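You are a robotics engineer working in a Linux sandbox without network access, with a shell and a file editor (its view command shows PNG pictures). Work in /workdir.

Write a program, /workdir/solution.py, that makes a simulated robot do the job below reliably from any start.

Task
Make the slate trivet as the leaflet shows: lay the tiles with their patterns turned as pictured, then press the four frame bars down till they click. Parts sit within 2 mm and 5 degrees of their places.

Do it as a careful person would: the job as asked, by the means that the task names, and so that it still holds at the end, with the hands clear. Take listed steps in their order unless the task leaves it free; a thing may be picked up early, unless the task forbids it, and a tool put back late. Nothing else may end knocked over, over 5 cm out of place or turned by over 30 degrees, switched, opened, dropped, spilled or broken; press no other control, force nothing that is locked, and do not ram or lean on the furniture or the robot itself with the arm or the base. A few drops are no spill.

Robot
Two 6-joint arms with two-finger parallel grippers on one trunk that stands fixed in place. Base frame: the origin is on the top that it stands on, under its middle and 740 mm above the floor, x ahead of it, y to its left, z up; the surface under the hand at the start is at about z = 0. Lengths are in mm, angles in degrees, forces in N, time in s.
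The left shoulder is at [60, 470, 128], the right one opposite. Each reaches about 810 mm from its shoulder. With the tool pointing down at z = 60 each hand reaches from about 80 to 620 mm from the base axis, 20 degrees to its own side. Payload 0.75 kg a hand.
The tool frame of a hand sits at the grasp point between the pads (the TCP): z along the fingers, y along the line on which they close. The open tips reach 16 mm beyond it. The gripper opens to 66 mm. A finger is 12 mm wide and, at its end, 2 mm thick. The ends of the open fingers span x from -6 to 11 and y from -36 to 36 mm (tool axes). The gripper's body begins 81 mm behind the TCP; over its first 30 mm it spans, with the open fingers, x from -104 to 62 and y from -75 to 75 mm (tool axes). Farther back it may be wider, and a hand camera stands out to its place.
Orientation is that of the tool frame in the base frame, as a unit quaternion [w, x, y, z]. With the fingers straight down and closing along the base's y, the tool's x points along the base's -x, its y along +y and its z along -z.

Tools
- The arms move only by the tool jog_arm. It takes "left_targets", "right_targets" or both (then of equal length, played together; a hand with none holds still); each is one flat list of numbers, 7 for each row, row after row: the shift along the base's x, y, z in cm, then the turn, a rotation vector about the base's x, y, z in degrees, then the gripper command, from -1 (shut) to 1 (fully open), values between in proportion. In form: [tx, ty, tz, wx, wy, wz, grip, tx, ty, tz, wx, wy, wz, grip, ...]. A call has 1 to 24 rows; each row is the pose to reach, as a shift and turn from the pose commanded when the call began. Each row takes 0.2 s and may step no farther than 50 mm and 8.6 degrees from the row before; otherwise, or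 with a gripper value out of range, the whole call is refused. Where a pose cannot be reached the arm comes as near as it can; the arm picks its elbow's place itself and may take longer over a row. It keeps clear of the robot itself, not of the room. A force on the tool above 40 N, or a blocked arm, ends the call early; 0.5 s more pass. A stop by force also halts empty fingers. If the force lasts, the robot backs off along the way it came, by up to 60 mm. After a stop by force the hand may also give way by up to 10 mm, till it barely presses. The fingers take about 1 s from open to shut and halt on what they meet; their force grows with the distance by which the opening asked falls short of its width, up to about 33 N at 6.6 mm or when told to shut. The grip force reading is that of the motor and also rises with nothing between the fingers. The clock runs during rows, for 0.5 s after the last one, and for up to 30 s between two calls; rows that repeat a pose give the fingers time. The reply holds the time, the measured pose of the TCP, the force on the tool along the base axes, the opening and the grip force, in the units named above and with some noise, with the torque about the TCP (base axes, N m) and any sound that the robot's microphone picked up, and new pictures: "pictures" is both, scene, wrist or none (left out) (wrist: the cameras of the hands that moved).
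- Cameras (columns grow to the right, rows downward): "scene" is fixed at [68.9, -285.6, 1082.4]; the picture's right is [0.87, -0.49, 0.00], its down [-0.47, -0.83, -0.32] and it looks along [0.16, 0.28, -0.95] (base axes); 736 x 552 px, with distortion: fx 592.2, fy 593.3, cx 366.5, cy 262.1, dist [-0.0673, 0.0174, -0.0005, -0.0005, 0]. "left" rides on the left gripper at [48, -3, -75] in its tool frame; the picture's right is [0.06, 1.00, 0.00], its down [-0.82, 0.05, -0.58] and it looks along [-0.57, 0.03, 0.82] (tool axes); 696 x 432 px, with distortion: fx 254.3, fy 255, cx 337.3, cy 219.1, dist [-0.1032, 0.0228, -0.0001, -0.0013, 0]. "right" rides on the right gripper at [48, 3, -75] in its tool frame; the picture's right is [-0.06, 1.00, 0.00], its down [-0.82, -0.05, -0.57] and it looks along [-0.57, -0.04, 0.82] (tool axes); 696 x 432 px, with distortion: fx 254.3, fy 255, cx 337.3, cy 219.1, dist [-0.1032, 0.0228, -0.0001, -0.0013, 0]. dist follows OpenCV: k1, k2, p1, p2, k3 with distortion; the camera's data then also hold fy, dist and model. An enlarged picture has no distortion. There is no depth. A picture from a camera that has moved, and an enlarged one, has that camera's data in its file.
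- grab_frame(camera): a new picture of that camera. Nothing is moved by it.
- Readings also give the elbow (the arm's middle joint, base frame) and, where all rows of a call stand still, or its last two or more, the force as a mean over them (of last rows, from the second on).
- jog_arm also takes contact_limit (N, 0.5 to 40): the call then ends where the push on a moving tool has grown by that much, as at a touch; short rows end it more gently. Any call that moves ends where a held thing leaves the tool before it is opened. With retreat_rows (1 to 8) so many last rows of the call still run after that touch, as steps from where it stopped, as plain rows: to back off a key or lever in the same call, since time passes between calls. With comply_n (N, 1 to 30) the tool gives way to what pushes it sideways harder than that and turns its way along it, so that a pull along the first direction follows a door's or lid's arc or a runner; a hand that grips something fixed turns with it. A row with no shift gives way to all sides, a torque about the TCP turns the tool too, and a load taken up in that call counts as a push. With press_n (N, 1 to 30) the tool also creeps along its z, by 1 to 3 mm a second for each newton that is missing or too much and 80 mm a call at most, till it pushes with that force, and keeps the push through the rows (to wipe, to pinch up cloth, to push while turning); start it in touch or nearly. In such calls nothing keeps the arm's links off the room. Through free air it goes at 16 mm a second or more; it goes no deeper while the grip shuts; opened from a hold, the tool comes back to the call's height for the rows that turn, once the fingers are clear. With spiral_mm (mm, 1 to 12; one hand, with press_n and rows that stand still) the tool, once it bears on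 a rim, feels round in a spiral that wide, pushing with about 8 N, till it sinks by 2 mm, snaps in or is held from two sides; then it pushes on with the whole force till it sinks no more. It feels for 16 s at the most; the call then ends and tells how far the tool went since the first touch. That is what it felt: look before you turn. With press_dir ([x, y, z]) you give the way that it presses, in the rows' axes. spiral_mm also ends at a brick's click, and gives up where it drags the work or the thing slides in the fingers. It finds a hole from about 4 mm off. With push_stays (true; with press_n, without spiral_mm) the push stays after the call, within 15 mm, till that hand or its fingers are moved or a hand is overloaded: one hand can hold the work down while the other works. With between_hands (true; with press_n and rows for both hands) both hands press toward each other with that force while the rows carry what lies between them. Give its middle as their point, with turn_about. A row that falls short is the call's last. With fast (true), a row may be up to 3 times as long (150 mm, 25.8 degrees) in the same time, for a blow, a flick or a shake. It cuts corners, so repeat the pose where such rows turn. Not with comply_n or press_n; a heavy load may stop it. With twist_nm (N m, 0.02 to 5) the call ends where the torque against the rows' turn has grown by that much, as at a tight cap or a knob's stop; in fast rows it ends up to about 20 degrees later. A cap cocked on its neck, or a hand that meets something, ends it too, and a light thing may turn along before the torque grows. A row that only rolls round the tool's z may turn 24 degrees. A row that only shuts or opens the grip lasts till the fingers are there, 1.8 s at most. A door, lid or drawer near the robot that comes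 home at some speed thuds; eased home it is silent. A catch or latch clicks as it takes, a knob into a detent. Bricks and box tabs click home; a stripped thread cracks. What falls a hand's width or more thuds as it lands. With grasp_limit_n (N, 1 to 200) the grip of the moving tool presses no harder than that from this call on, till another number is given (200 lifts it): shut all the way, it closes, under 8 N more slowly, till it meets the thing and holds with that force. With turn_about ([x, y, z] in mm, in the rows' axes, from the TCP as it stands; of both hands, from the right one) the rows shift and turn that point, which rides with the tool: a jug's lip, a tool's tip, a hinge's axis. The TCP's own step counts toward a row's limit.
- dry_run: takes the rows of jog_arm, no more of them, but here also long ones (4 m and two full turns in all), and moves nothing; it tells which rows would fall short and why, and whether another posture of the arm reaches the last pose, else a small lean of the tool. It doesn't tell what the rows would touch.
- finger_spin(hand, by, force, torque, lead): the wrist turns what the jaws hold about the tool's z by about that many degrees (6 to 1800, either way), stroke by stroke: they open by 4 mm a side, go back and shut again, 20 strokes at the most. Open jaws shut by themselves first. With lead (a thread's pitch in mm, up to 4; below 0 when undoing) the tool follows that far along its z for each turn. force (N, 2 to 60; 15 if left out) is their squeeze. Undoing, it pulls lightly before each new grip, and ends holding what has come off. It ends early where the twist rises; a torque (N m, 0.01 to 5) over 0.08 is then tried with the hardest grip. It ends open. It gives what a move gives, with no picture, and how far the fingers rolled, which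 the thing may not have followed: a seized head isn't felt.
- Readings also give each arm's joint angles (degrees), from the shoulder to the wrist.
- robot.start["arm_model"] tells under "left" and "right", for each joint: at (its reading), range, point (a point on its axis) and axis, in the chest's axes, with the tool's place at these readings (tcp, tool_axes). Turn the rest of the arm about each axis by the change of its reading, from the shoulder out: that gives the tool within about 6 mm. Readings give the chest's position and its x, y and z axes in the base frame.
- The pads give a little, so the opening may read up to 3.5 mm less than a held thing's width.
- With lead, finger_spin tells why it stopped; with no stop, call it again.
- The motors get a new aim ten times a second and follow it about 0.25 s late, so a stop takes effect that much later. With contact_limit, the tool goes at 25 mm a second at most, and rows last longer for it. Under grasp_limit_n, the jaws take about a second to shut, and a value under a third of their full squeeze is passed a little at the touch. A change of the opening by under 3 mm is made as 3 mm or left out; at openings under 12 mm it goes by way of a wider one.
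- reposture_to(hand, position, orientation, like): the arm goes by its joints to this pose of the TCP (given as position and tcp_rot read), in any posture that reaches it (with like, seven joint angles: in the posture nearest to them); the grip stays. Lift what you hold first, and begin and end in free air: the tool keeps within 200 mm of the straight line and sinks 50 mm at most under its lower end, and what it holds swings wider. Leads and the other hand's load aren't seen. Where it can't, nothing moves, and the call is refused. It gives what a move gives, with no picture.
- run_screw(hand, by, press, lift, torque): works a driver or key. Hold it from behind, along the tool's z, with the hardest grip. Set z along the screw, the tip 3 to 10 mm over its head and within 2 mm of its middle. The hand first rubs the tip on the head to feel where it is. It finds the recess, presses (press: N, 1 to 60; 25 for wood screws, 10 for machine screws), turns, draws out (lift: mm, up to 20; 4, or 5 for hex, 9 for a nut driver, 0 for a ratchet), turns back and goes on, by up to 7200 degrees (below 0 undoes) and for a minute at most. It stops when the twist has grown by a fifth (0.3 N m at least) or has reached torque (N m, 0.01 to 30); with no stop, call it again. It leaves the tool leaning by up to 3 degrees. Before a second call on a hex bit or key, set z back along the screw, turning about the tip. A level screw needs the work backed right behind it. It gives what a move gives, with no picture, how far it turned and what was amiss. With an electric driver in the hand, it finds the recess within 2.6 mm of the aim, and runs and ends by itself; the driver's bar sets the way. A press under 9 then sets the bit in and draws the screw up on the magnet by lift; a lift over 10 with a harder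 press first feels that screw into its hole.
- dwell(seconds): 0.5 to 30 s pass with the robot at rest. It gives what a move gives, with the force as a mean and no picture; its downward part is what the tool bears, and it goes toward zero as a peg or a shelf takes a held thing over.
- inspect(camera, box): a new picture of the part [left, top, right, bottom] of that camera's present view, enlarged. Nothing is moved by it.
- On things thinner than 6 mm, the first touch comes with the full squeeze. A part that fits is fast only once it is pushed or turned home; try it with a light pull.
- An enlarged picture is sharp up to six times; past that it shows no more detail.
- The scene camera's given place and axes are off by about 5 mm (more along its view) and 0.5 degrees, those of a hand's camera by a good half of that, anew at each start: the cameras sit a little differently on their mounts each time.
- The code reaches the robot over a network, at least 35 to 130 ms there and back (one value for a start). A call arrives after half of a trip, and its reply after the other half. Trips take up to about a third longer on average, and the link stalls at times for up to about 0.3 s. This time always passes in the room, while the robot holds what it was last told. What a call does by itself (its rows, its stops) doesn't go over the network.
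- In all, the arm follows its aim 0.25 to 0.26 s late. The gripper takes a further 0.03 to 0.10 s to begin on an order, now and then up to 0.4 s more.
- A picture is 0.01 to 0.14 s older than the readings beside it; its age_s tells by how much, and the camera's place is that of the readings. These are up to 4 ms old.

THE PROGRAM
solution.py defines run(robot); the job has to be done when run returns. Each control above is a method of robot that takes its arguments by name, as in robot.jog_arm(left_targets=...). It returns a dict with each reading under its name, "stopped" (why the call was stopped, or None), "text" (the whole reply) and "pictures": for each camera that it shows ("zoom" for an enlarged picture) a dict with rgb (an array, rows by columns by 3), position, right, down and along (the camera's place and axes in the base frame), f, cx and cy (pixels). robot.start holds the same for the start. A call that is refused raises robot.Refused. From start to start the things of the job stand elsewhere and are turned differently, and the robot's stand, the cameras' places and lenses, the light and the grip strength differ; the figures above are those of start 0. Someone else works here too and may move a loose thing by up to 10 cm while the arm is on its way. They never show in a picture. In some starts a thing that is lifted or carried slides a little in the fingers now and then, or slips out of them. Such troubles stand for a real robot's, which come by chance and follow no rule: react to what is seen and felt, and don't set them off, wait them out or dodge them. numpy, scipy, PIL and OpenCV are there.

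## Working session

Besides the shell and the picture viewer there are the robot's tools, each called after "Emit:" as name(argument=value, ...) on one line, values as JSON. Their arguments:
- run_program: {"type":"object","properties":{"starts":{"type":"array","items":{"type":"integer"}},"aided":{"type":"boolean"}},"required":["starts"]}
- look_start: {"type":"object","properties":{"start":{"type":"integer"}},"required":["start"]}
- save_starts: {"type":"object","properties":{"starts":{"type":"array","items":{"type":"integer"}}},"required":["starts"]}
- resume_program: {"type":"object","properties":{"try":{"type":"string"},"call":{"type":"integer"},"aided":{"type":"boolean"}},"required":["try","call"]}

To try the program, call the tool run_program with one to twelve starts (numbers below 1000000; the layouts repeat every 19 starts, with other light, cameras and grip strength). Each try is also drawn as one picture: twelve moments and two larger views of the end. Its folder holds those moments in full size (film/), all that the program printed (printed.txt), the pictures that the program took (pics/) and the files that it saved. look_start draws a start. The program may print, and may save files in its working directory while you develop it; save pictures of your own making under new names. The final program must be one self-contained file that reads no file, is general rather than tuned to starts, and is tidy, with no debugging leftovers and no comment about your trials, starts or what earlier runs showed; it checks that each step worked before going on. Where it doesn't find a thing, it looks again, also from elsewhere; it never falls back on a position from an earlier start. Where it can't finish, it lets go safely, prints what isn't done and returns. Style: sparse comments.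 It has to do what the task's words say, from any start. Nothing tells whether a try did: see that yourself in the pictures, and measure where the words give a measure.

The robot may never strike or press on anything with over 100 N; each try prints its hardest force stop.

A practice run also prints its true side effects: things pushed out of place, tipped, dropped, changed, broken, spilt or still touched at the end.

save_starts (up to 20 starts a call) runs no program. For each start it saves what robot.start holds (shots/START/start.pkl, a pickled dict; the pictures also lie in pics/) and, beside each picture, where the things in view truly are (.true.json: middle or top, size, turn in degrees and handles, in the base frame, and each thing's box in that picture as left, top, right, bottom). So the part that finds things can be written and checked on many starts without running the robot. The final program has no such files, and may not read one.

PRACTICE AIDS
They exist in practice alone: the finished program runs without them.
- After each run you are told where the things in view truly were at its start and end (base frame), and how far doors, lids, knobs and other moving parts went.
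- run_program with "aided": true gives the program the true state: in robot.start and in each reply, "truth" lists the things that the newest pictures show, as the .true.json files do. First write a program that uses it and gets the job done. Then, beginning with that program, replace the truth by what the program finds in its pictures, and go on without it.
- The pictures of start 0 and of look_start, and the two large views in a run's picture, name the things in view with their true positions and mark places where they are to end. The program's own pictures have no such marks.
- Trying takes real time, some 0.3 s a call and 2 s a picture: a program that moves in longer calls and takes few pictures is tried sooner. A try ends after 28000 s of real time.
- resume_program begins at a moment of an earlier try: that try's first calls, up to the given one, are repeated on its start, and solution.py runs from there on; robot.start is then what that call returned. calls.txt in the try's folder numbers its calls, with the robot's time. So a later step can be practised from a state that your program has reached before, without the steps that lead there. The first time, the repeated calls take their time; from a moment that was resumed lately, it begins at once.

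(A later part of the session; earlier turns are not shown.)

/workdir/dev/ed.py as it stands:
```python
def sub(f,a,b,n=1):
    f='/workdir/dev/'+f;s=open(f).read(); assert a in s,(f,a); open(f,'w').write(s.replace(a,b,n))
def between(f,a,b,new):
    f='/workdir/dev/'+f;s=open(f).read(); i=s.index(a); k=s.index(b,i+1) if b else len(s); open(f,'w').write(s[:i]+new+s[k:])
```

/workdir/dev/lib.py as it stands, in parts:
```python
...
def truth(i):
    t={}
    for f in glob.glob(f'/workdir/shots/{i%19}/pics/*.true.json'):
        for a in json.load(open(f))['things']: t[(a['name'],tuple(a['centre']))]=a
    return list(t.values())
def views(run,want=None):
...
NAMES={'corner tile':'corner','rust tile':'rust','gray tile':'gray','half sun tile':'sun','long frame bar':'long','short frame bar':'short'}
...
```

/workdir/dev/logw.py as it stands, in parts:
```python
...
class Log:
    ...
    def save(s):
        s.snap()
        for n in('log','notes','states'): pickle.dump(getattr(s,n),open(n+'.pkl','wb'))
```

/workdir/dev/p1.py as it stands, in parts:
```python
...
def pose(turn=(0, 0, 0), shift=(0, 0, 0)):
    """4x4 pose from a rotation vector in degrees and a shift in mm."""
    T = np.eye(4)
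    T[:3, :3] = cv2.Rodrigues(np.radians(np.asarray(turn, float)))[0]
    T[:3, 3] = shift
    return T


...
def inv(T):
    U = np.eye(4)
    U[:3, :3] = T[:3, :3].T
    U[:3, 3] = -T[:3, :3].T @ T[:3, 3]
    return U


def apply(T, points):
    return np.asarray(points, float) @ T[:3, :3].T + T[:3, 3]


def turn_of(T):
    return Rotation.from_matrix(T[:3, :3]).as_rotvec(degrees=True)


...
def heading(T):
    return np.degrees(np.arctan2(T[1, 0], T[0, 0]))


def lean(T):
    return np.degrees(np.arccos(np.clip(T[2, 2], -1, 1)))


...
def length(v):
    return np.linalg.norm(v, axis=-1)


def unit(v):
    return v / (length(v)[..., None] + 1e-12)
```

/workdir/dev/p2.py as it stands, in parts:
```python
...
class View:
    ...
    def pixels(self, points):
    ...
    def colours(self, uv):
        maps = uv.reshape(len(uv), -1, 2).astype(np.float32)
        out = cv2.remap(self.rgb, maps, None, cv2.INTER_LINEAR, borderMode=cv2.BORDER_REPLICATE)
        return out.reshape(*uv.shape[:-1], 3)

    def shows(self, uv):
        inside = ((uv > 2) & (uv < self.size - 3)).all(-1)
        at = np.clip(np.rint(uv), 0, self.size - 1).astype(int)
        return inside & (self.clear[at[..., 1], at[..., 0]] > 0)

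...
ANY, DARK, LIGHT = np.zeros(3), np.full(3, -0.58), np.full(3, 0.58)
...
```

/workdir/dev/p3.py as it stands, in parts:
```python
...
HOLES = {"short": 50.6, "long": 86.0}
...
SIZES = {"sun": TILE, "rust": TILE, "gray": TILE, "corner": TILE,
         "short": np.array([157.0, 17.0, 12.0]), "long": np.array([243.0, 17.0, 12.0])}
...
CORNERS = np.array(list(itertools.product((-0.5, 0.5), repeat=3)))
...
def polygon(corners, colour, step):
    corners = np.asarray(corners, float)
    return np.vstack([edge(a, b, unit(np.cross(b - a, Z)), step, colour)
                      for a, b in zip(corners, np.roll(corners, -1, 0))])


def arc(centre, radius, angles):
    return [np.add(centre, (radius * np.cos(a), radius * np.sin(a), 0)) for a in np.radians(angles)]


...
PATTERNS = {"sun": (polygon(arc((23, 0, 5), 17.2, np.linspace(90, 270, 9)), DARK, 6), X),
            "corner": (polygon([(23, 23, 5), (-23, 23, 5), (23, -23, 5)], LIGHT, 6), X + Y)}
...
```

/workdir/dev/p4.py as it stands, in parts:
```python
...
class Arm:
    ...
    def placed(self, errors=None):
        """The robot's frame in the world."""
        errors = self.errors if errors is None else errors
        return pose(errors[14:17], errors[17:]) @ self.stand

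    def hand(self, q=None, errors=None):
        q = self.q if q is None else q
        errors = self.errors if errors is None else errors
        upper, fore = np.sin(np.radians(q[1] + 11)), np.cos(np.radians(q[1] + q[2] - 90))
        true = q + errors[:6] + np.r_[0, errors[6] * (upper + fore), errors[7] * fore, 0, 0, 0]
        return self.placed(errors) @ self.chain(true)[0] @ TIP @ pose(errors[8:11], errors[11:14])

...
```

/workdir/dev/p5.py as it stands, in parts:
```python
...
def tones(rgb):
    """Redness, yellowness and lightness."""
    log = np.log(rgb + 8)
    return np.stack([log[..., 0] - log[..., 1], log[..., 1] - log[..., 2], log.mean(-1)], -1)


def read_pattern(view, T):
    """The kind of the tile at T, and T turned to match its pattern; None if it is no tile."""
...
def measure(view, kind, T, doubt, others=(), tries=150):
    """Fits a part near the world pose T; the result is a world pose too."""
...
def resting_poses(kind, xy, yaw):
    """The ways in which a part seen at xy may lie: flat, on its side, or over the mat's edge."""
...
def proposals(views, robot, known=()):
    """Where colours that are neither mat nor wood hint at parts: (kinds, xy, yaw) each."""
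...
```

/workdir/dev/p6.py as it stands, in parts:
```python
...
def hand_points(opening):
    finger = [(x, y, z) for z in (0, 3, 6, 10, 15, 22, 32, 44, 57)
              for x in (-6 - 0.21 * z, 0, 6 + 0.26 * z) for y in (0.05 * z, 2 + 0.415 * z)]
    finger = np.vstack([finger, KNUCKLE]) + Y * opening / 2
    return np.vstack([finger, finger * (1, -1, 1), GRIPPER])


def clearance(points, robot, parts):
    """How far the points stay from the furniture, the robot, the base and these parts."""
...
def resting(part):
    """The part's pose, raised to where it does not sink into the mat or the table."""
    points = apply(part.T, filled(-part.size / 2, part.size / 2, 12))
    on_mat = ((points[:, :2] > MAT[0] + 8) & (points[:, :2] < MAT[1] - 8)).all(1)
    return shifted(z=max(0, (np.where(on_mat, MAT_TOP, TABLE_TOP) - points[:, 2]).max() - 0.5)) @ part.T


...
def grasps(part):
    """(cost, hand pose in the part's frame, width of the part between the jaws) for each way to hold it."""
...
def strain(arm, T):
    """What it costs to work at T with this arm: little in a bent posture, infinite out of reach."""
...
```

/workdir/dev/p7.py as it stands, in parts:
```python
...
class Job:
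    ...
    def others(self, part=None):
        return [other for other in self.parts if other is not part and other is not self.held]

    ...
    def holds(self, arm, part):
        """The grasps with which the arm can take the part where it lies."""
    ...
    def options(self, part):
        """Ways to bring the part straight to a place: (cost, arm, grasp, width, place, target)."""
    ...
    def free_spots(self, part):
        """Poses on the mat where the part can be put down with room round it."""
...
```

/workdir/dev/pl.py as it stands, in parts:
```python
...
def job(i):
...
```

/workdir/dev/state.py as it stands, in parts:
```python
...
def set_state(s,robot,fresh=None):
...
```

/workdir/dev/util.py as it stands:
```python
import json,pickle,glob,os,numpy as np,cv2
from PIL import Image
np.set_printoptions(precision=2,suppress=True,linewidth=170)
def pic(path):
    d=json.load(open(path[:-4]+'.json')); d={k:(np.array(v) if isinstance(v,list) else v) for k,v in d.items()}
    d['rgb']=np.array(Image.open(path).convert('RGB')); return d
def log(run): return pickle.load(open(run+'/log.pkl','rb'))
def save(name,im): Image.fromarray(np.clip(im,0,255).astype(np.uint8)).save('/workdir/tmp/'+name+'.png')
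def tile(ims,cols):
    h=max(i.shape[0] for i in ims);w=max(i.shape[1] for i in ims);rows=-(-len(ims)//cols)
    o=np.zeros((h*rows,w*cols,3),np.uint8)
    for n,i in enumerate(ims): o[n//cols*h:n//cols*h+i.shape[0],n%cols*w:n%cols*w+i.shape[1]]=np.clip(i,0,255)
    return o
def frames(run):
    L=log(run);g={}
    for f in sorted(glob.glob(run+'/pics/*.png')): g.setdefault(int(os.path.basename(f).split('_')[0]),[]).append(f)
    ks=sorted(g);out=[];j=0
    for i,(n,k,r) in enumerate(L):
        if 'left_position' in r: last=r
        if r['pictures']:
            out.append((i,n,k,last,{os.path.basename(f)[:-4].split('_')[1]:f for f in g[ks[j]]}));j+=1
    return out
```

View /workdir/tmp/a.png

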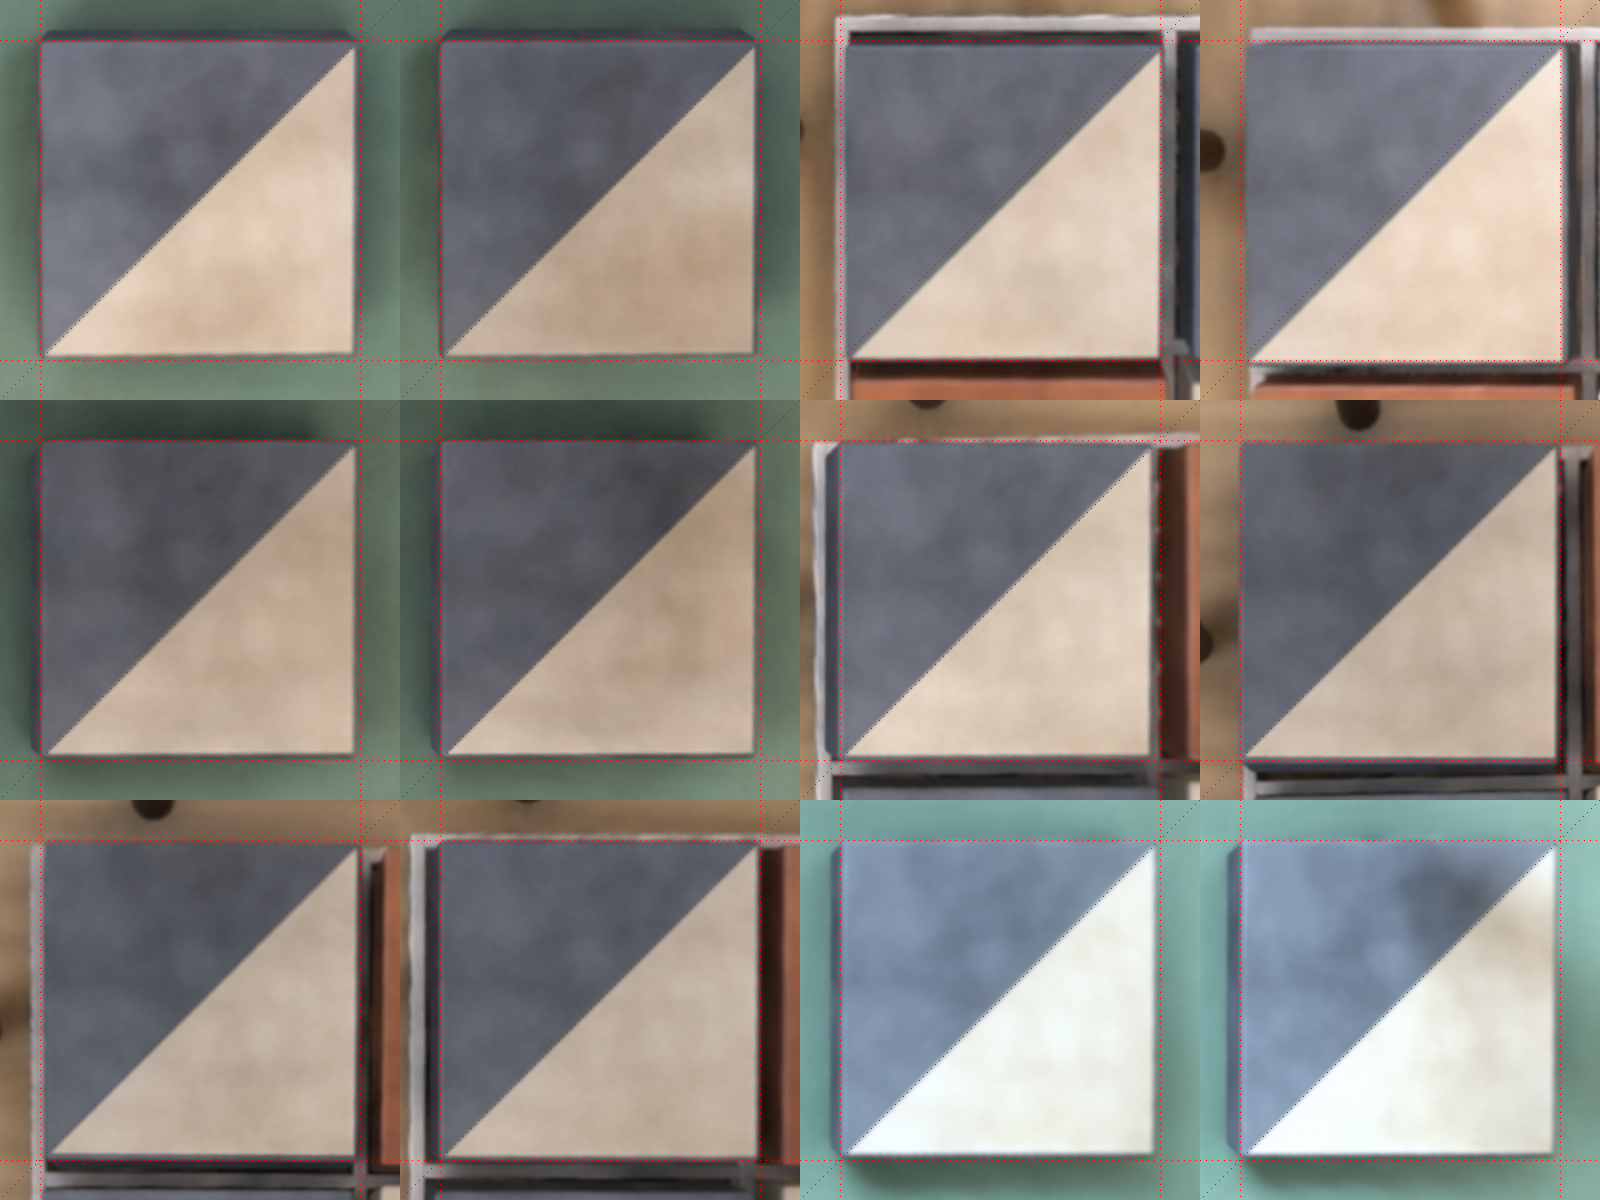

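```bash
cd /workdir/dev; cat > q3.py <<'E'
from lib import *
D=[]
for run in sorted(glob.glob('/workdir/runs/014_*')+glob.glob('/workdir/runs/013_*')):
    S=pickle.load(open(run+'/states.pkl','rb'))
    for v in views(run,['pick']):
        i=v.n['index']
        if i not in S: continue
        j=set_state(S[i],None)
        arm=[a for a in j.arms if a.side==v.n['side']][0]
        h=arm.hand(v.q)[:3,3]
        ps=[p for p in j.parts if p.kind not in HOLES and length(p.T[:2,3]-h[:2])<20 and lean(p.T)<5 and p.T[2,3]>-10 and (abs(p.T[1,3])<330) and p.T[0,3]<85]
        if ps: D.append((v,ps[0].kind,ps[0].T))
print(len(D))
pickle.dump(D,open('/workdir/tmp/D.pkl','wb'))
def ev(kind):
    R=[]
    for v,k,T in D:
        if k!=kind: continue
        f=measure(v,k,T,(3,3,2,1.5,1.5,4),(),20)
        n=f.T[:3,:3].T@Z
        R.append([np.degrees(n[0]),np.degrees(n[1]),f.T[2,3]+5,f.score])
    R=np.array(R);return len(R),R.mean(0),R.std(0)
for k in ('rust','gray','sun','corner'): print(k,*ev(k))
for a,d,h in [(23.2,0,5),(23.5,0,5),(23.5,0,5.2),(23.3,0,5.3),(23.5,0.3,5.2),(23.5,-0.3,5.2),(23.7,0,5.2)]:
    PATTERNS['corner']=(polygon([(a,a,h),(-a+d,a,h),(a,-a+d,h)],LIGHT,6),X+Y)
    print(a,d,h,*ev('corner'))
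for a,r,h in [(23,17.2,5.2),(23.5,17.2,5.2),(23.5,17.7,5.2),(23.5,16.7,5.2)]:
    PATTERNS['sun']=(polygon(arc((a,0,h),r,np.linspace(90,270,9)),DARK,6),X)
    print(a,r,h,*ev('sun'))
E
time python3 q3.py
```

```text
100
rust 30 [ 0.13 -0.01  0.81 31.85] [0.46 0.34 0.51 1.56]
gray 14 [ 0.12 -0.07  0.53 25.37] [0.64 0.48 0.56 2.33]
sun 18 [ 0.33  0.08  1.28 42.67] [0.35 0.28 0.73 1.92]
corner 38 [ 1.11  1.11  2.1  42.9 ] [0.78 0.86 2.44 3.13]
23.2 0 5 38 [ 0.81  0.77  1.64 44.66] [0.67 0.73 2.5  2.72]
23.5 0 5 38 [ 0.35  0.29  1.   44.87] [0.74 0.82 2.48 2.35]
23.5 0 5.2 38 [ 0.28  0.23  0.85 45.08] [0.65 0.7  2.51 2.34]
23.3 0 5.3 38 [ 0.54  0.55  1.2  45.34] [0.54 0.64 2.51 2.31]
23.5 0.3 5.2 38 [ 0.77  0.8   0.8  44.89] [0.64 0.76 2.45 2.48]
23.5 -0.3 5.2 38 [-0.15 -0.31  0.91 43.35] [0.88 0.78 2.54 2.42]
23.7 0 5.2 38 [ 0.02 -0.14  0.41 43.98] [0.8  0.73 2.52 2.24]
23 17.2 5.2 18 [ 0.15  0.08  1.2  42.79] [0.32 0.24 0.73 1.89]
23.5 17.2 5.2 18 [ 0.2   0.16  0.84 42.04] [1.02 0.51 0.84 1.95]
23.5 17.7 5.2 18 [-0.41  0.17  0.78 36.38] [0.87 0.47 0.74 2.13]
23.5 16.7 5.2 18 [ 0.75 -0.03  0.91 35.25] [1.72 1.2  1.   3.06]
real	0m7.912s
user	0m7.167s
sys	0m0.865s
```

```bash
cd /workdir/dev; cat > q4.py <<'E'
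from lib import *
D=pickle.load(open('/workdir/tmp/D.pkl','rb'))
def ev(kind):
    R=[]
    for v,k,T in D:
        if k!=kind: continue
        f=measure(v,k,T,(3,3,2,1.5,1.5,4),(),20)
        n=f.T[:3,:3].T@Z
        R.append([np.degrees(n[0]),np.degrees(n[1]),f.T[2,3]+5,f.score])
    R=np.array(R);m=np.median(R,0);return len(R),m,1.48*np.median(abs(R-m),0)
for k in ('rust','gray'): print(k,*ev(k))
for a,d,h in [(23.3,0,5.2),(23.4,0,5.2),(23.5,0,5.2),(23.6,0,5.2),(23.4,-0.1,5.3),(23.5,-0.1,5.3),(23.5,0,5.4),(23.4,0,5.4),(23.4,-.1,5.5)]:
    PATTERNS['corner']=(polygon([(a,a,h),(-a+d,a,h),(a,-a+d,h)],LIGHT,6),X+Y)
    print(a,d,h,*ev('corner'))
for a,r,h in [(23.2,17.2,5.2),(23.3,17.2,5.2),(23.3,17.3,5.2),(23.4,17.3,5.3),(23.2,17.1,5.3),(23.4,17.2,5.4)]:
    PATTERNS['sun']=(polygon(arc((a,0,h),r,np.linspace(90,270,9)),DARK,6),X)
    print(a,r,h,*ev('sun'))
E
time python3 q4.py
```

```text
rust 30 [ 0.28 -0.08  0.83 32.34] [0.6  0.27 0.59 1.26]
gray 14 [ 0.25 -0.1   0.69 25.46] [0.36 0.7  0.55 2.46]
23.3 0 5.2 38 [ 0.46  0.48  0.58 45.49] [0.72 0.57 0.42 2.33]
23.4 0 5.2 38 [ 0.22  0.39  0.41 45.4 ] [0.83 0.62 0.44 2.33]
23.5 0 5.2 38 [ 0.33  0.25  0.22 45.12] [0.93 0.75 0.44 2.41]
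23.6 0 5.2 38 [ 0.06  0.17 -0.03 44.71] [1.   0.84 0.37 2.41]
23.4 -0.1 5.3 38 [ 0.24  0.22  0.36 45.47] [0.82 0.7  0.39 2.28]
23.5 -0.1 5.3 38 [-0.02  0.13  0.15 44.96] [0.94 0.81 0.38 2.38]
23.5 0 5.4 38 [ 0.13  0.13  0.06 45.37] [0.71 0.6  0.44 2.38]
23.4 0 5.4 38 [ 0.18  0.3   0.24 45.7 ] [0.69 0.53 0.51 2.25]
23.4 -0.1 5.5 38 [ 0.    0.14  0.16 45.81] [0.74 0.53 0.39 2.15]
23.2 17.2 5.2 18 [ 0.12  0.04  1.32 43.59] [0.42 0.21 0.4  1.58]
23.3 17.2 5.2 18 [ 0.06  0.05  1.29 43.01] [0.6  0.29 0.37 1.73]
23.3 17.3 5.2 18 [-0.04  0.05  1.27 42.97] [0.46 0.22 0.39 1.76]
23.4 17.3 5.3 18 [-0.18  0.06  1.21 42.39] [0.61 0.29 0.32 1.7 ]
23.2 17.1 5.3 18 [ 0.22  0.07  1.29 43.66] [0.6  0.33 0.43 1.51]
23.4 17.2 5.4 18 [-0.14  0.1   1.26 42.51] [0.99 0.46 0.31 2.27]
real	0m4.852s
user	0m4.863s
sys	0m0.180s
```

```bash
cd /workdir/dev; python3 -c "
from lib import *
t=truth(1);print([a for a in t if 'bar' in a['name']][0]); print(sorted({a['name'] for a in t}))
for i in range(19):
    t=truth(i);b=[a for a in t if 'base' in a['name']]
    bc=np.array(b[0]['centre']) if b else np.zeros(3)
    print(i,bc,len([a for a in t if a['name'] in NAMES]),[(NAMES[a['name']],*[int(x) for x in np.array(a['centre'])-bc*(1,1,0)],[int(x) for x in a['size']],int(a.get('turn',0))) for a in t if 'bar' in a['name'] and int(a['centre'][2])!=18])
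"; cat pl.py; cat s1.py
```

```text
{'name': 'long frame bar', 'centre': [118.0, 197.0, 18.0], 'size': [243.0, 17.0, 12.0], 'yaw': 95.0, 'tilt': 0, 'foot_top_z': [12.0, 24.0]}
['corner tile', 'gray tile', 'half sun tile', 'long frame bar', 'rust tile', 'short frame bar']
0 [0. 0. 0.] 16 [('short', 333, -419, 13, [17, 157, 12], 0)]
1 [0. 0. 0.] 16 [('short', 353, 387, 13, [17, 157, 12], 0)]
2 [0. 0. 0.] 16 [('long', 118, 220, 6, [243, 17, 12], 0)]
3 [0. 0. 0.] 16 []
4 [0. 0. 0.] 16 [('long', 137, -151, 17, [243, 17, 12], 0)]
5 [0. 0. 0.] 16 []
6 [0. 0. 0.] 16 [('long', 181, -141, 8, [243, 17, 12], 0), ('short', 365, 425, 16, [17, 157, 12], 0), ('short', 389, -382, 8, [17, 157, 12], 0)]
7 [0. 0. 0.] 16 [('short', 394, 469, 17, [17, 157, 12], 0)]
8 [0. 0. 0.] 16 [('long', 178, -217, 6, [243, 17, 12], 0), ('short', 451, -394, 14, [17, 157, 12], 0)]
9 [0. 0. 0.] 16 [('short', 441, 432, 15, [17, 157, 12], 0)]
10 [0. 0. 0.] 16 [('short', 475, 377, 16, [17, 157, 12], 0)]
11 [0. 0. 0.] 16 [('long', 190, -144, 16, [243, 17, 12], 0), ('short', 466, 374, 16, [17, 157, 12], 0)]
12 [0. 0. 0.] 16 [('long', 114, -115, 8, [243, 17, 12], 0), ('short', 407, 438, 8, [17, 157, 12], 0)]
13 [0. 0. 0.] 16 [('long', 76, 4, 6, [243, 17, 12], 0), ('short', 303, 433, 16, [17, 157, 12], 0)]
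14 [0. 0. 0.] 16 [('long', 80, -207, 15, [243, 17, 12], 0), ('short', 292, 382, 16, [17, 157, 12], 0)]
15 [0. 0. 0.] 16 []
16 [0. 0. 0.] 16 [('long', 162, -169, 8, [243, 17, 12], 0), ('short', 349, 385, 14, [17, 157, 12], 0)]
17 [0. 0. 0.] 16 [('short', 451, 376, 17, [17, 157, 12], 0)]
18 [0. 0. 0.] 16 [('short', 470, 429, 10, [17, 157, 12], 0)]
from lib import *
import time,sys
BASES={i:spot_base(View(Fake(i).start['pictures']['scene']))[:3,3] for i in range(19)}
def job(i):
    j=Job(Fake(i));b=BASES[i];b=np.array([round((b[0]-281)/50)*50+281,round(b[1]/50)*50,22.])
    for a in j.arms: a.stand=shifted(*-b)
    for t in truth(i):
        k=NAMES[t['name']];c=t['centre']-b;yaw=t['yaw']+90*(k=='short');T=pose(Z*yaw,c)
        if t['tilt']==90: T=T@pose(X*90)
        elif t['tilt']:
            o=np.r_[c[:2]-np.clip(c[:2],MAT[0]+20,MAT[1]-20),0];h=unit(np.cross(Z,o))
            if k in HOLES:
                al=T[:3,0];ac=T[:3,1];p=min(t['tilt'],abs(np.degrees(np.arcsin((t['centre'][2]-6)/SIZES[k][0]*2))))
                h=unit(ac*np.sign(ac@h)*p+al*np.sign(al@h)*np.sqrt(max(t['tilt']**2-p*p,0)))
            T=about(c,h*t['tilt'])@T
        j.parts.append(Part(k,T))
    return j,b
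if __name__=='__main__':
  for i in map(int,sys.argv[1:]):
    j,b=job(i);t0=time.time();out=[]
    for kind in SIZES:
        for _ in range(7):
            loose=[p for p in j.parts if p.kind==kind and not p.place]
            if not loose: break
            try: (cost,arm,grasp,width,place,target),part=j.choose(loose)
            except Trouble as e: out.append(f'FAIL({kind} {[(p.T[:3,3].round(),round(lean(p.T))) for p in loose]})');break
            j.active=arm
            if place: part.place,place.part,part.T=place,part,target
            else: part.T=pose(Z*heading(target),(*target[:2,3],MAT_TOP+part.size[2]/2))
            out.append(f"{kind[:2]}{arm.side[0].upper()}{cost:.0f}"+(f"/{lean(target@grasp):.0f}" if lean(target@grasp)>1 else '')+('' if place else '*'))
    print(i,b[:2],f'{time.time()-t0:.0f}s',' '.join(out),flush=True)
from lib import *
import time,sys
ims=[]
for run in sys.argv[1:]:
    d=run='/workdir/runs/'+run;start=int(d.split('start')[1])
    V=[v for v in views(run,['survey']) if v.dist is None][:16];R=V[0].n['placed']
    t=time.time();P=parts_in(V,R);print(run,start,len(P),'time',round(time.time()-t,1))
    odd,thin,best=proposals.dbg;ims.append(np.stack([odd*255,thin*255,best*120],-1))
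    tr=truth(start);o=-R[:3,3];off=o+np.median([min((t["centre"]-p.T[:3,3]-o for t in tr),key=length) for p in P],0);print('offset',off,-R[:3,3]);used=[]
    for p in P:
        c=p.T[:3,3]+off;t=min(tr,key=lambda t:length(t['centre']-c));used.append(t);e=c-t['centre']
        dy=wrap(heading(p.T)-t['yaw']-90*(p.kind=='short'),{'sun':360,'corner':360,'rust':90,'gray':90}.get(p.kind,180))
        if p.kind!=NAMES[t['name']] or length(e)>6 or abs(min(lean(p.T),180-lean(p.T))-t['tilt'])>5 or abs(wrap(dy,90))>4: print('  ',p.kind,NAMES[t['name']],t['centre'],round(p.score,2),e,round(dy),round(lean(p.T)),t['tilt'])
        elif p.kind in('sun','corner'): print(p.kind[0],round(dy/90)%4,end=' ')
    print('missed',[(t['name'],t['centre']) for t in tr if t not in used])
save('a',half(tile(ims,2),1.25))
```

```bash
cd /workdir/dev; python3 -c "
from lib import *
S=pickle.load(open('/workdir/runs/014_start1/states.pkl','rb'))
for i in (636,641,645):
    j=set_state(S[i],None)
    print([(p.T[:3,3],p.T[:3,2],p.T[:3,0]) for p in j.parts if p.kind=='short' and not p.place])
for i in range(19):
    print(i,[(NAMES[a['name']],*[int(x) for x in a['centre']],a['yaw'],a['tilt']) for a in truth(i) if a['tilt']>2])
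L=log('/workdir/runs/014_start1')
for i in range(163,168):
    n,k,r=L[i]; print(i,n,np.array(k.get('right_targets',[])).reshape(-1,7)[:,:3].T*10 if 'right_targets' in k else '',r.get('right_position'),r.get('right_force'),r.get('right_grip_width'),r.get('stopped'))
V={v.n['index']:v for v in views('/workdir/runs/014_start1',['pick','again'])}
ims=[np.array(Image.open(V[i].file).convert('RGB')) for i in (161,163,172)]
save('a',tile(ims,2))
"
```

```text
[(array([ 70.05, 399.97, -12.98]), array([ 0.24, -0.96,  0.16]), array([0.97, 0.25, 0.  ]))]
[(array([ 69.85, 399.98, -12.27]), array([ 0.24, -0.97,  0.02]), array([0.97, 0.24, 0.02]))]
[(array([ 69.85, 399.98, -12.27]), array([ 0.24, -0.97,  0.02]), array([0.97, 0.24, 0.02]))]
0 [('corner', 467, -371, 15, 74.0, 21), ('rust', 516, -288, 11, -1.0, 16), ('short', 333, -419, 13, 32.0, 6)]
1 [('short', 353, 387, 13, 106.0, 14)]
2 []
3 [('rust', 457, -316, 13, -161.0, 17), ('corner', 448, -393, 16, 4.0, 28)]
4 [('long', 137, -151, 17, 65.0, 10)]
5 [('rust', 339, -440, 12, -29.0, 12), ('sun', 471, -309, 11, 169.0, 13)]
6 [('rust', 172, 305, 11, -95.0, 16), ('long', 181, -141, 8, -90.0, 90), ('short', 365, 425, 16, -39.0, 9), ('short', 389, -382, 8, 133.0, 90)]
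7 [('rust', 172, 293, 11, 174.0, 15), ('sun', 507, -161, 13, -7.0, 19), ('short', 394, 469, 17, 133.0, 11)]
8 [('short', 451, -394, 14, 46.0, 8)]
9 [('sun', 505, -258, 14, -114.0, 18), ('gray', 474, -336, 12, -174.0, 15), ('short', 441, 432, 15, 120.0, 11)]
10 [('sun', 509, -349, 13, -102.0, 18), ('short', 475, 377, 16, 155.0, 8)]
11 [('corner', 432, -391, 11, 18.0, 13), ('rust', 498, 184, 16, 176.0, 28), ('long', 190, -144, 16, -98.0, 24), ('short', 466, 374, 16, 55.0, 12)]
12 [('corner', 341, -347, 11, -46.0, 11), ('long', 114, -115, 8, -84.0, 90), ('short', 407, 438, 8, 77.0, 90)]
13 [('rust', 73, 224, 11, -172.0, 15), ('sun', 410, -280, 13, 10.0, 17), ('short', 303, 433, 16, 140.0, 8)]
14 [('corner', 72, 221, 11, 170.0, 14), ('sun', 410, -329, 12, -4.0, 18), ('long', 80, -207, 15, -109.0, 11), ('short', 292, 382, 16, -143.0, 8)]
15 []
16 [('sun', 505, -257, 14, 94.0, 21), ('sun', 174, 44, 11, -176.0, 15), ('rust', 511, -335, 12, 169.0, 17), ('long', 162, -169, 8, -83.0, 90), ('short', 349, 385, 14, -66.0, 12)]
17 [('corner', 462, -211, 13, -133.0, 14), ('sun', 342, -345, 11, 24.0, 12), ('short', 451, 376, 17, 94.0, 8)]
18 [('corner', 299, -339, 11, 9.0, 16), ('short', 470, 429, 10, 83.0, 40)]
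163 inspect  None None None None
164 jog_arm [[ -2.7   -2.72  -2.75  -2.77  -2.77  -2.77   0.18]
 [ -0.5   -0.39  -0.27  -0.15  -0.15  -0.15   0.53]
 [ -8.67 -13.15 -17.64 -22.12 -22.12 -22.12 -18.02]] [315.6, -396.4, 20.6] [-2.1, -0.9, 0.2] 59.0 None
165 jog_arm [[ 1.21  1.21  1.21  0.74]
 [ 3.42  3.42  3.42  2.31]
 [-1.47 -1.47 -1.47  0.08]] [316.9, -395.1, 20.9] [-2.4, -3.1, 4.9] 58.9 None
166 jog_arm [[-2.21 -2.21 -2.21 -0.6 ]
 [ 1.47  1.47  1.47  1.01]
 [-1.38 -1.38 -1.38 -1.14]] [316.8, -395.2, 21.1] [0.0, -0.3, 0.1] 59.0 stopped in row 3 (right hand): the force on the tool passed its limit at 40 N (the readings are from after the stop); the commanded pose is now the measured one
167 jog_arm [[0. 0.]
 [0. 0.]
 [0. 0.]] [316.9, -395.2, 21.1] [0.2, -0.4, 0.2] 59.0 None
```

View /workdir/tmp/a.png

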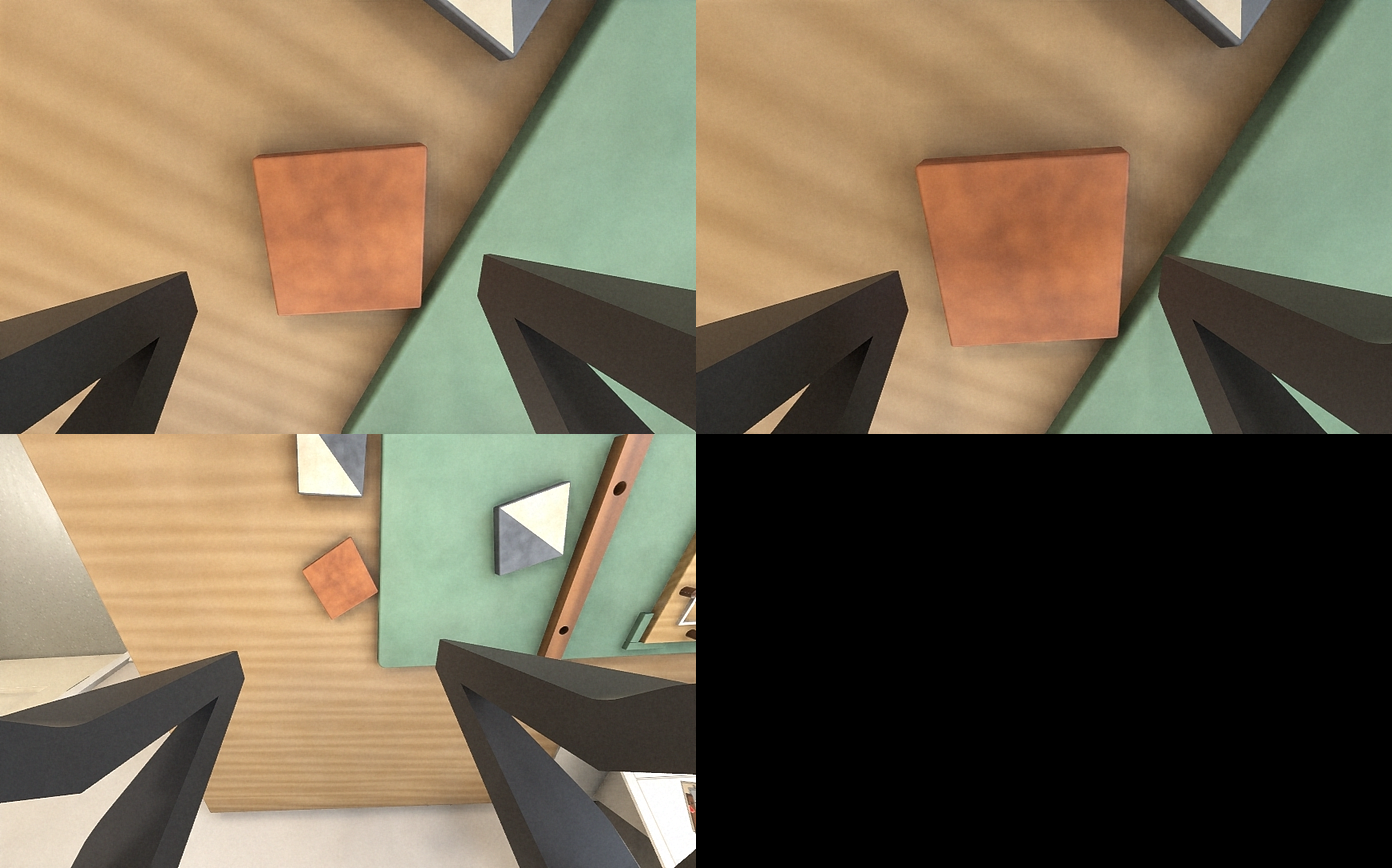

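```bash
cd /workdir/dev; python3 - <<'E'
from ed import *
between('p3.py','# The patterns end 1 mm','def part_edges','''# The patterns end just short of the sides named with them, and stand in for those sides.
PATTERNS = {"sun": (polygon(arc((23.2, 0, 5.3), 17.15, np.linspace(90, 270, 9)), DARK, 6), X),
            "corner": (polygon([(23.4, 23.4, 5.4), (-23.45, 23.4, 5.4), (23.4, -23.45, 5.4)], LIGHT, 6), X + Y)}


''')
E
cat > q5.py <<'E'
from pl import *
def why(j,part):
    lying=resting(part)
    for arm in j.arms:
        n=0;best=[]
        for cost,grasp,width in grasps(part):
            T=lying@grasp
            if strain(arm,T)<np.inf:
                pts=apply(T,hand_points(width+11))
                r0=clearance(pts,arm.placed(),[]);r=clearance(pts,arm.placed(),j.others(part))
                d=np.array([clearance(p[None],arm.placed(),[]) for p in pts]);k=d.argmin()
                best.append((round(r,1),round(r0,1),turn_of(grasp).round(),grasp[:3,3].round(),round(strain(arm,T),1),hand_points(width+11)[k].round(),pts[k].round()))
        best.sort(key=lambda b:-b[0]);print(arm.side,len(best),len(j.holds(arm,part)))
        for b in best[:3]: print('   ',*b)
for i,kind,xy in((6,'long',(-200,-191)),(7,'sun',(126,-261)),(11,'rust',(117,184)),(13,'long',(-205,-46))):
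    j,b=job(i);p=min(j.parts,key=lambda p:length(p.T[:2,3]-xy));print(i,b,p.kind,p.T[:3,3],p.T[:3,2],heading(p.T))
    j.parts=[q for q in j.parts if q is p or list(SIZES).index(q.kind)>=list(SIZES).index(kind)]
    why(j,p)
    print('spots',len(list(j.free_spots(p))),'options',len(j.options(p)))
E
time python3 q5.py
```

```text
6 [381.  50.  22.] long [-200. -191.  -14.] [-1. -0.  0.] -90.0
left 25 0
    -0.5 -0.5 [-89. -16.  16.] [-48.   4.   0.] 0.0 [-6. 14.  0.] [-186. -137.  -13.]
    -0.5 -0.5 [-90.  -8.   8.] [-48.   3.   0.] 0.0 [-6. 14.  0.] [-186. -137.  -12.]
    -0.5 -0.5 [-90.  -0.  -0.] [-48.   2.   0.] 3.3 [-6. 14.  0.] [-186. -137.  -12.]
right 70 0
    -0.5 -0.5 [-89. -16.  16.] [-48.   4.   0.] 2.7 [-6. 14.  0.] [-186. -137.  -13.]
    -0.5 -0.5 [-90.  -8.   8.] [-48.   3.   0.] 2.2 [-6. 14.  0.] [-186. -137.  -12.]
    -0.5 -0.5 [-90.  -0.  -0.] [-48.   2.   0.] 1.4 [-6. 14.  0.] [-186. -137.  -12.]
spots 11 options 0
7 [381. 100.  22.] sun [ 126. -261.   -9.] [0.33 0.   0.95] -7.398995203915102
left 0 0
right 36 4
    1.8 1.8 [ 24.  24. -88.] [-0. -6.  2.] 0.0 [ 6. 32.  0.] [ 154. -276.  -20.]
    1.6 1.6 [ 24.  24. -88.] [0. 0. 2.] 0.0 [ 6. 32.  0.] [ 154. -270.  -20.]
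    1.4 1.4 [ 24.  24. -88.] [0. 6. 2.] 0.0 [ 6. 32.  0.] [ 155. -264.  -21.]
spots 2 options 0
11 [381.   0.  22.] rust [117. 184.  -6.] [0.47 0.   0.88] 175.47179684049428
left 29 0
    -14.1 -14.1 [ 0. 30.  0.] [6. 0. 2.] 0.0 [-80. -25.  78.] [191. 207.  78.]
    -19.2 -19.2 [ 0. 30.  0.] [0. 0. 2.] 0.0 [-80. -25.  78.] [196. 207.  75.]
    -24.2 -24.2 [ 0. 30.  0.] [-6.  0.  2.] 0.0 [-80.   0.  78.] [200. 181.  73.]
right 0 0
spots 16 options 0
13 [281.  50.  22.] long [-205.  -46.  -16.] [0. 0. 1.] -90.0
left 30 0
    -0.5 -0.5 [  0. -30.   0.] [-100.    0.    2.] 0.0 [-7. 18.  6.] [-187.   63.  -13.]
    -0.5 -0.5 [0. 0. 0.] [100.   0.   0.] 1.2 [-60. -75.  97.] [-280.  -86.   81.]
    -0.8 -0.8 [  0. -20.   0.] [-100.    0.    1.] 0.0 [108. -75.  97.] [-280.  -15.  113.]
right 30 0
    0.0 0.0 [  0.   0. 180.] [-100.    0.    0.] 2.6 [ -7. -18.   6.] [-187.   46.  -10.]
    -0.5 -0.5 [ 47.  -0. 174.] [100.  -0.   2.] 0.0 [ -7. -18.   6.] [-187. -155.  -13.]
    -8.8 -8.8 [ 31.  -0. 177.] [100.  -0.   1.] 0.0 [108.  75.  97.] [-280.  -77.  113.]
spots 15 options 0
real	0m14.788s
user	0m14.875s
sys	0m0.104s
```

```bash
cd /workdir/dev; python3 -c "
from lib import *
ims=[np.array(Image.open(glob.glob(f'/workdir/shots/{i}/pics/*scene.png')[0]).convert('RGB')) for i in (6,7,11,13)]
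save('a',tile(ims,2))"
```

```text
(no output)
```

View /workdir/tmp/a.png

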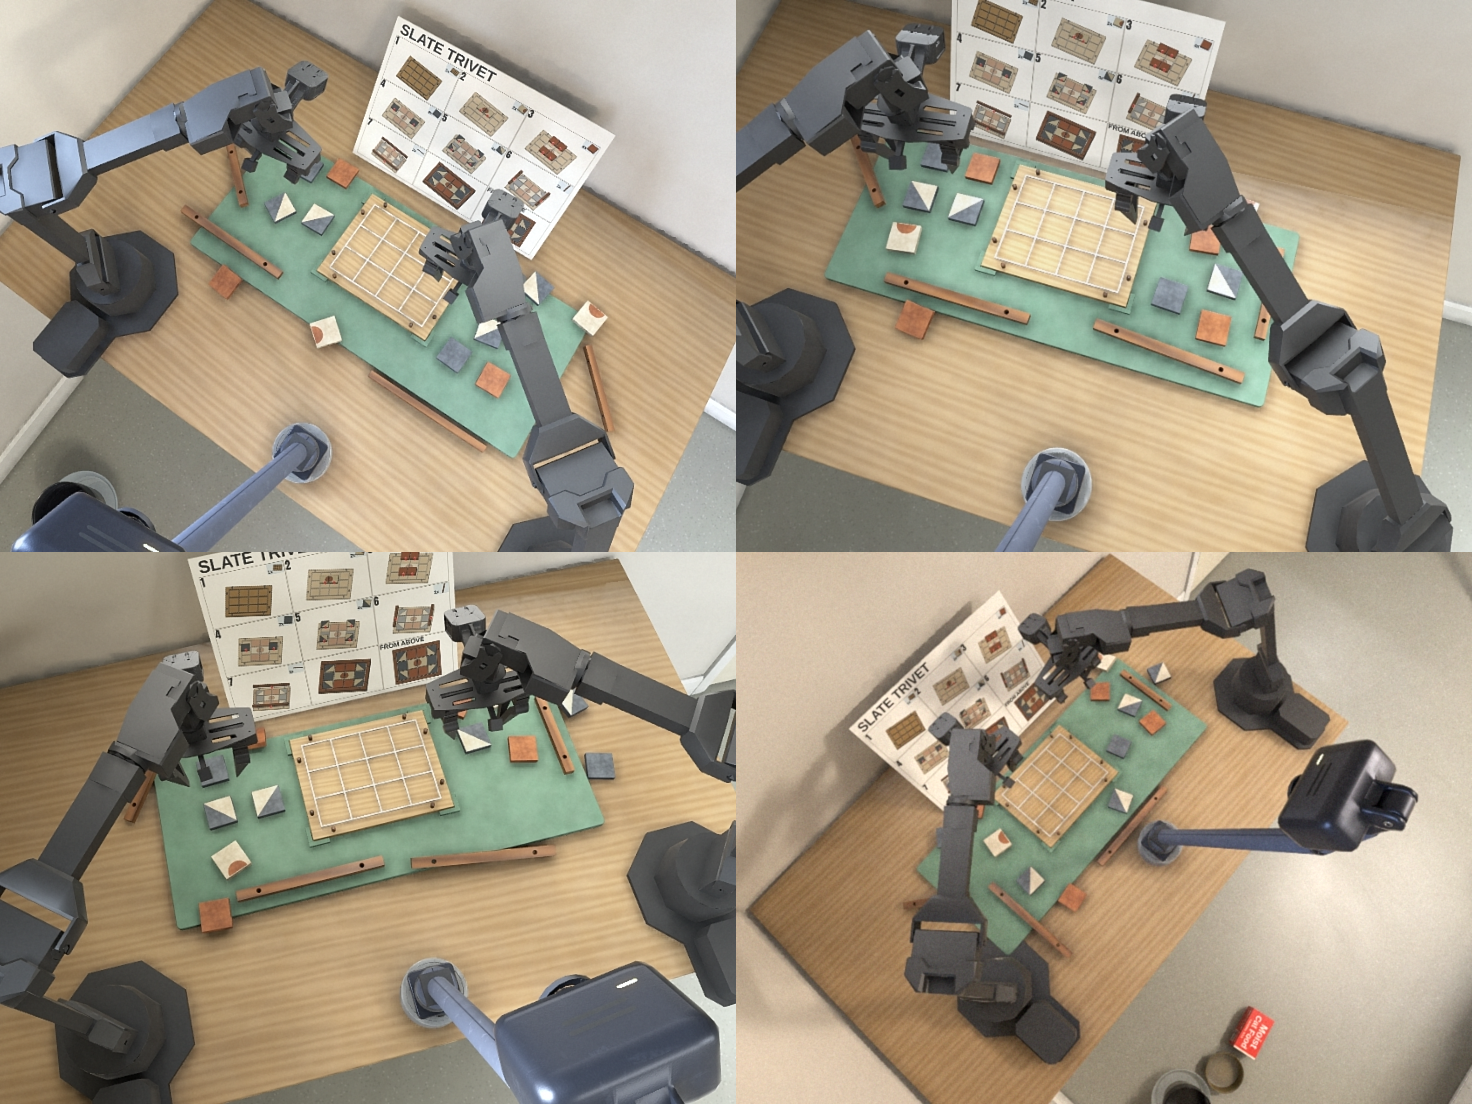

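```bash
cd /workdir/dev; python3 s1.py 014_start0 014_start1 014_start2 014_start3 2>&1 | tail -40
```

```text
/workdir/runs/014_start0 0 15 time 2.2
offset [380.68   0.25  23.29] [387.29   2.56  21.57]
s 0 s 0 c 0 c 0 c 0 c 0 missed [('rust tile', [516.0, -288.0, 11.0])]
/workdir/runs/014_start1 1 16 time 1.8
offset [281.26   0.18  22.87] [278.11   4.46  21.52]
s 0 s 0 c 0 c 0 c 0 c 0    short short [353.0, 387.0, 13.0] 41.18 [ 1.75  6.91 -5.53] -2 13 14
   short short [310.0, -201.0, 18.0] 71.51 [ 1.75 -1.34 -0.81] 0 6 0
missed []
/workdir/runs/014_start2 2 15 time 3.1
offset [330.6   48.97  23.05] [319.33  52.43  21.39]
s 0 c 0 s 0 c 0 c 0 c 0 missed [('long frame bar', [166.0, -120.0, 18.0])]
/workdir/runs/014_start3 3 16 time 2.1
offset [331.49 -49.13  24.69] [329.34 -46.26  21.57]
s 0 c 0 s 0 c 0 c 0 c 0 missed []
```

View /workdir/tmp/a.png

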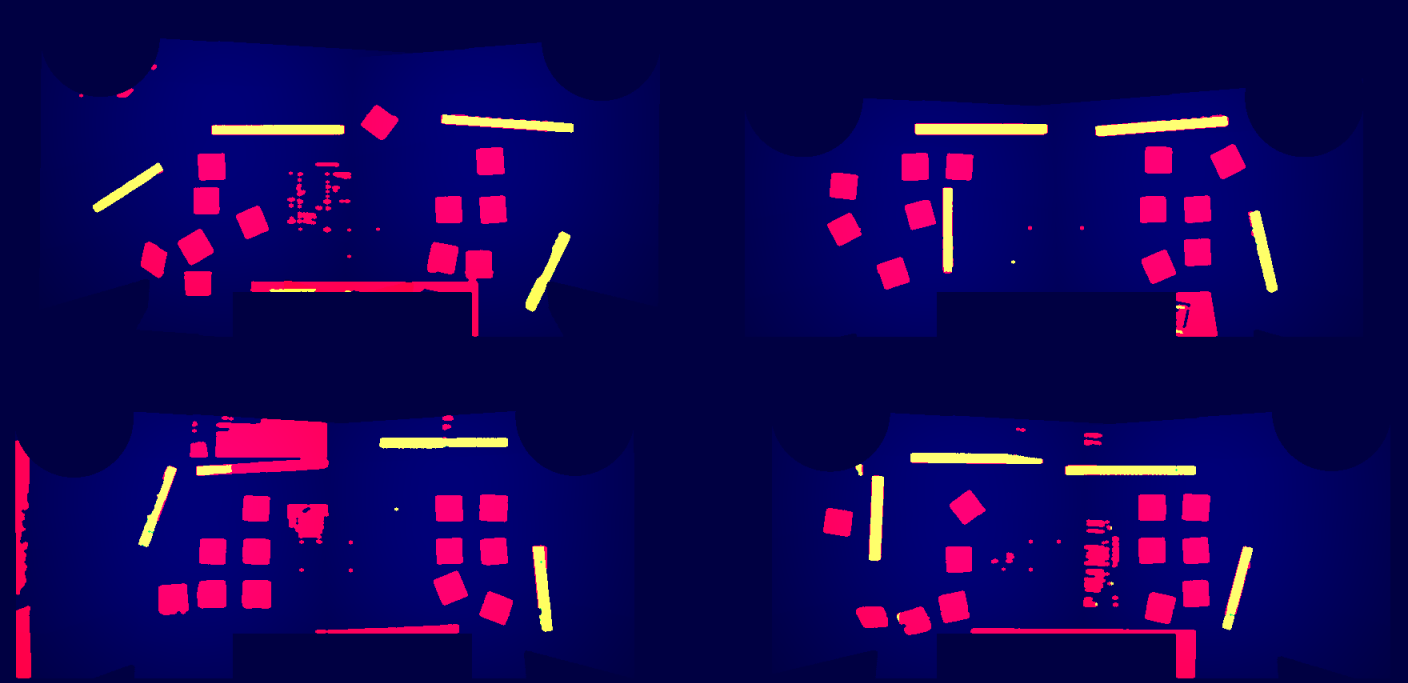

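```bash
cd /workdir/dev; cat > q6.py <<'E'
from lib import *
V=[v for v in views('/workdir/runs/014_start0',['survey']) if v.dist is None][:16];R=V[0].n['placed']
H=[h for h in proposals(V,R) if length(h[1]-(135,-288))<30];print(H)
kinds,xy,yaw=H[0]
outline = apply(pose(Z * yaw, (*xy, -4)), np.vstack([CORNERS * s for s in (0.4, 0.8, 1.2)]) * SIZES[kinds[0]])
def worth(view):
    share = view.shows(view.pixels(apply(inv(view.pose), outline))).mean()
    return share and 4 * share + unit(view.pose[:3, 3] - outline.mean(0))[2]
ims=[]
for view in sorted(filter(worth, V), key=worth, reverse=True)[:2]:
    doubt=(5,5,6,4,4,3)
    for T in resting_poses('rust',xy,yaw):
        f=measure(view,'rust',T,doubt);f=measure(view,'rust',f.T,np.multiply(doubt,.5),(),40)
        print(round(worth(view),2),f.T[:3,3],round(lean(f.T)),f.support,f.pieces,f.score,read_pattern(view,f.T) and 1)
    x, y = (a.ravel() for a in np.meshgrid(*[np.linspace(-20, 20, 17)] * 2))
    uv = view.pixels(apply(inv(view.pose) @ f.T, np.stack([x, y, 0 * x + 5], 1)));print(np.percentile(tones(view.colours(uv)),(8,50,92),axis=0))
    ims.append(view.rgb)
V=[v for v in views('/workdir/runs/014_start2',['survey']) if v.dist is None][:16]
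p=np.array([[-220,-130,-20.]])
for v in V:
    if v.shows(v.pixels(apply(inv(v.pose),p))).all(): ims.append(v.rgb)
save('a',tile(ims[:4],2))
E
python3 q6.py
```

```text
[(['rust'], array([ 131. , -289.5]), np.float32(0.6539651))]
4.79 [ 140.51 -290.46  -12.8 ] 10 0.8527245949926359 45 12.099025864210855 None
4.79 [ 136.72 -289.88  -10.87] 16 0.9793814432989688 45 22.400842704067713 None
4.79 [ 136.67 -289.87  -10.8 ] 16 0.9793814432989688 45 22.37921651464462 None
[[0.21 0.14 5.22]
 [0.23 0.16 5.25]
 [0.24 0.17 5.28]]
2.12 [ 132.27 -290.96  -16.22] 3 0.8247422680412372 11 6.599177926262015 None
2.12 [ 134.2  -290.53   -6.95] 16 0.92 19 12.131622410640011 None
2.12 [ 131.94 -290.4    -7.55] 20 1.0 19 12.457625796070158 None
[[0.21 0.13 5.22]
 [0.22 0.15 5.26]
 [0.23 0.17 5.29]]
```

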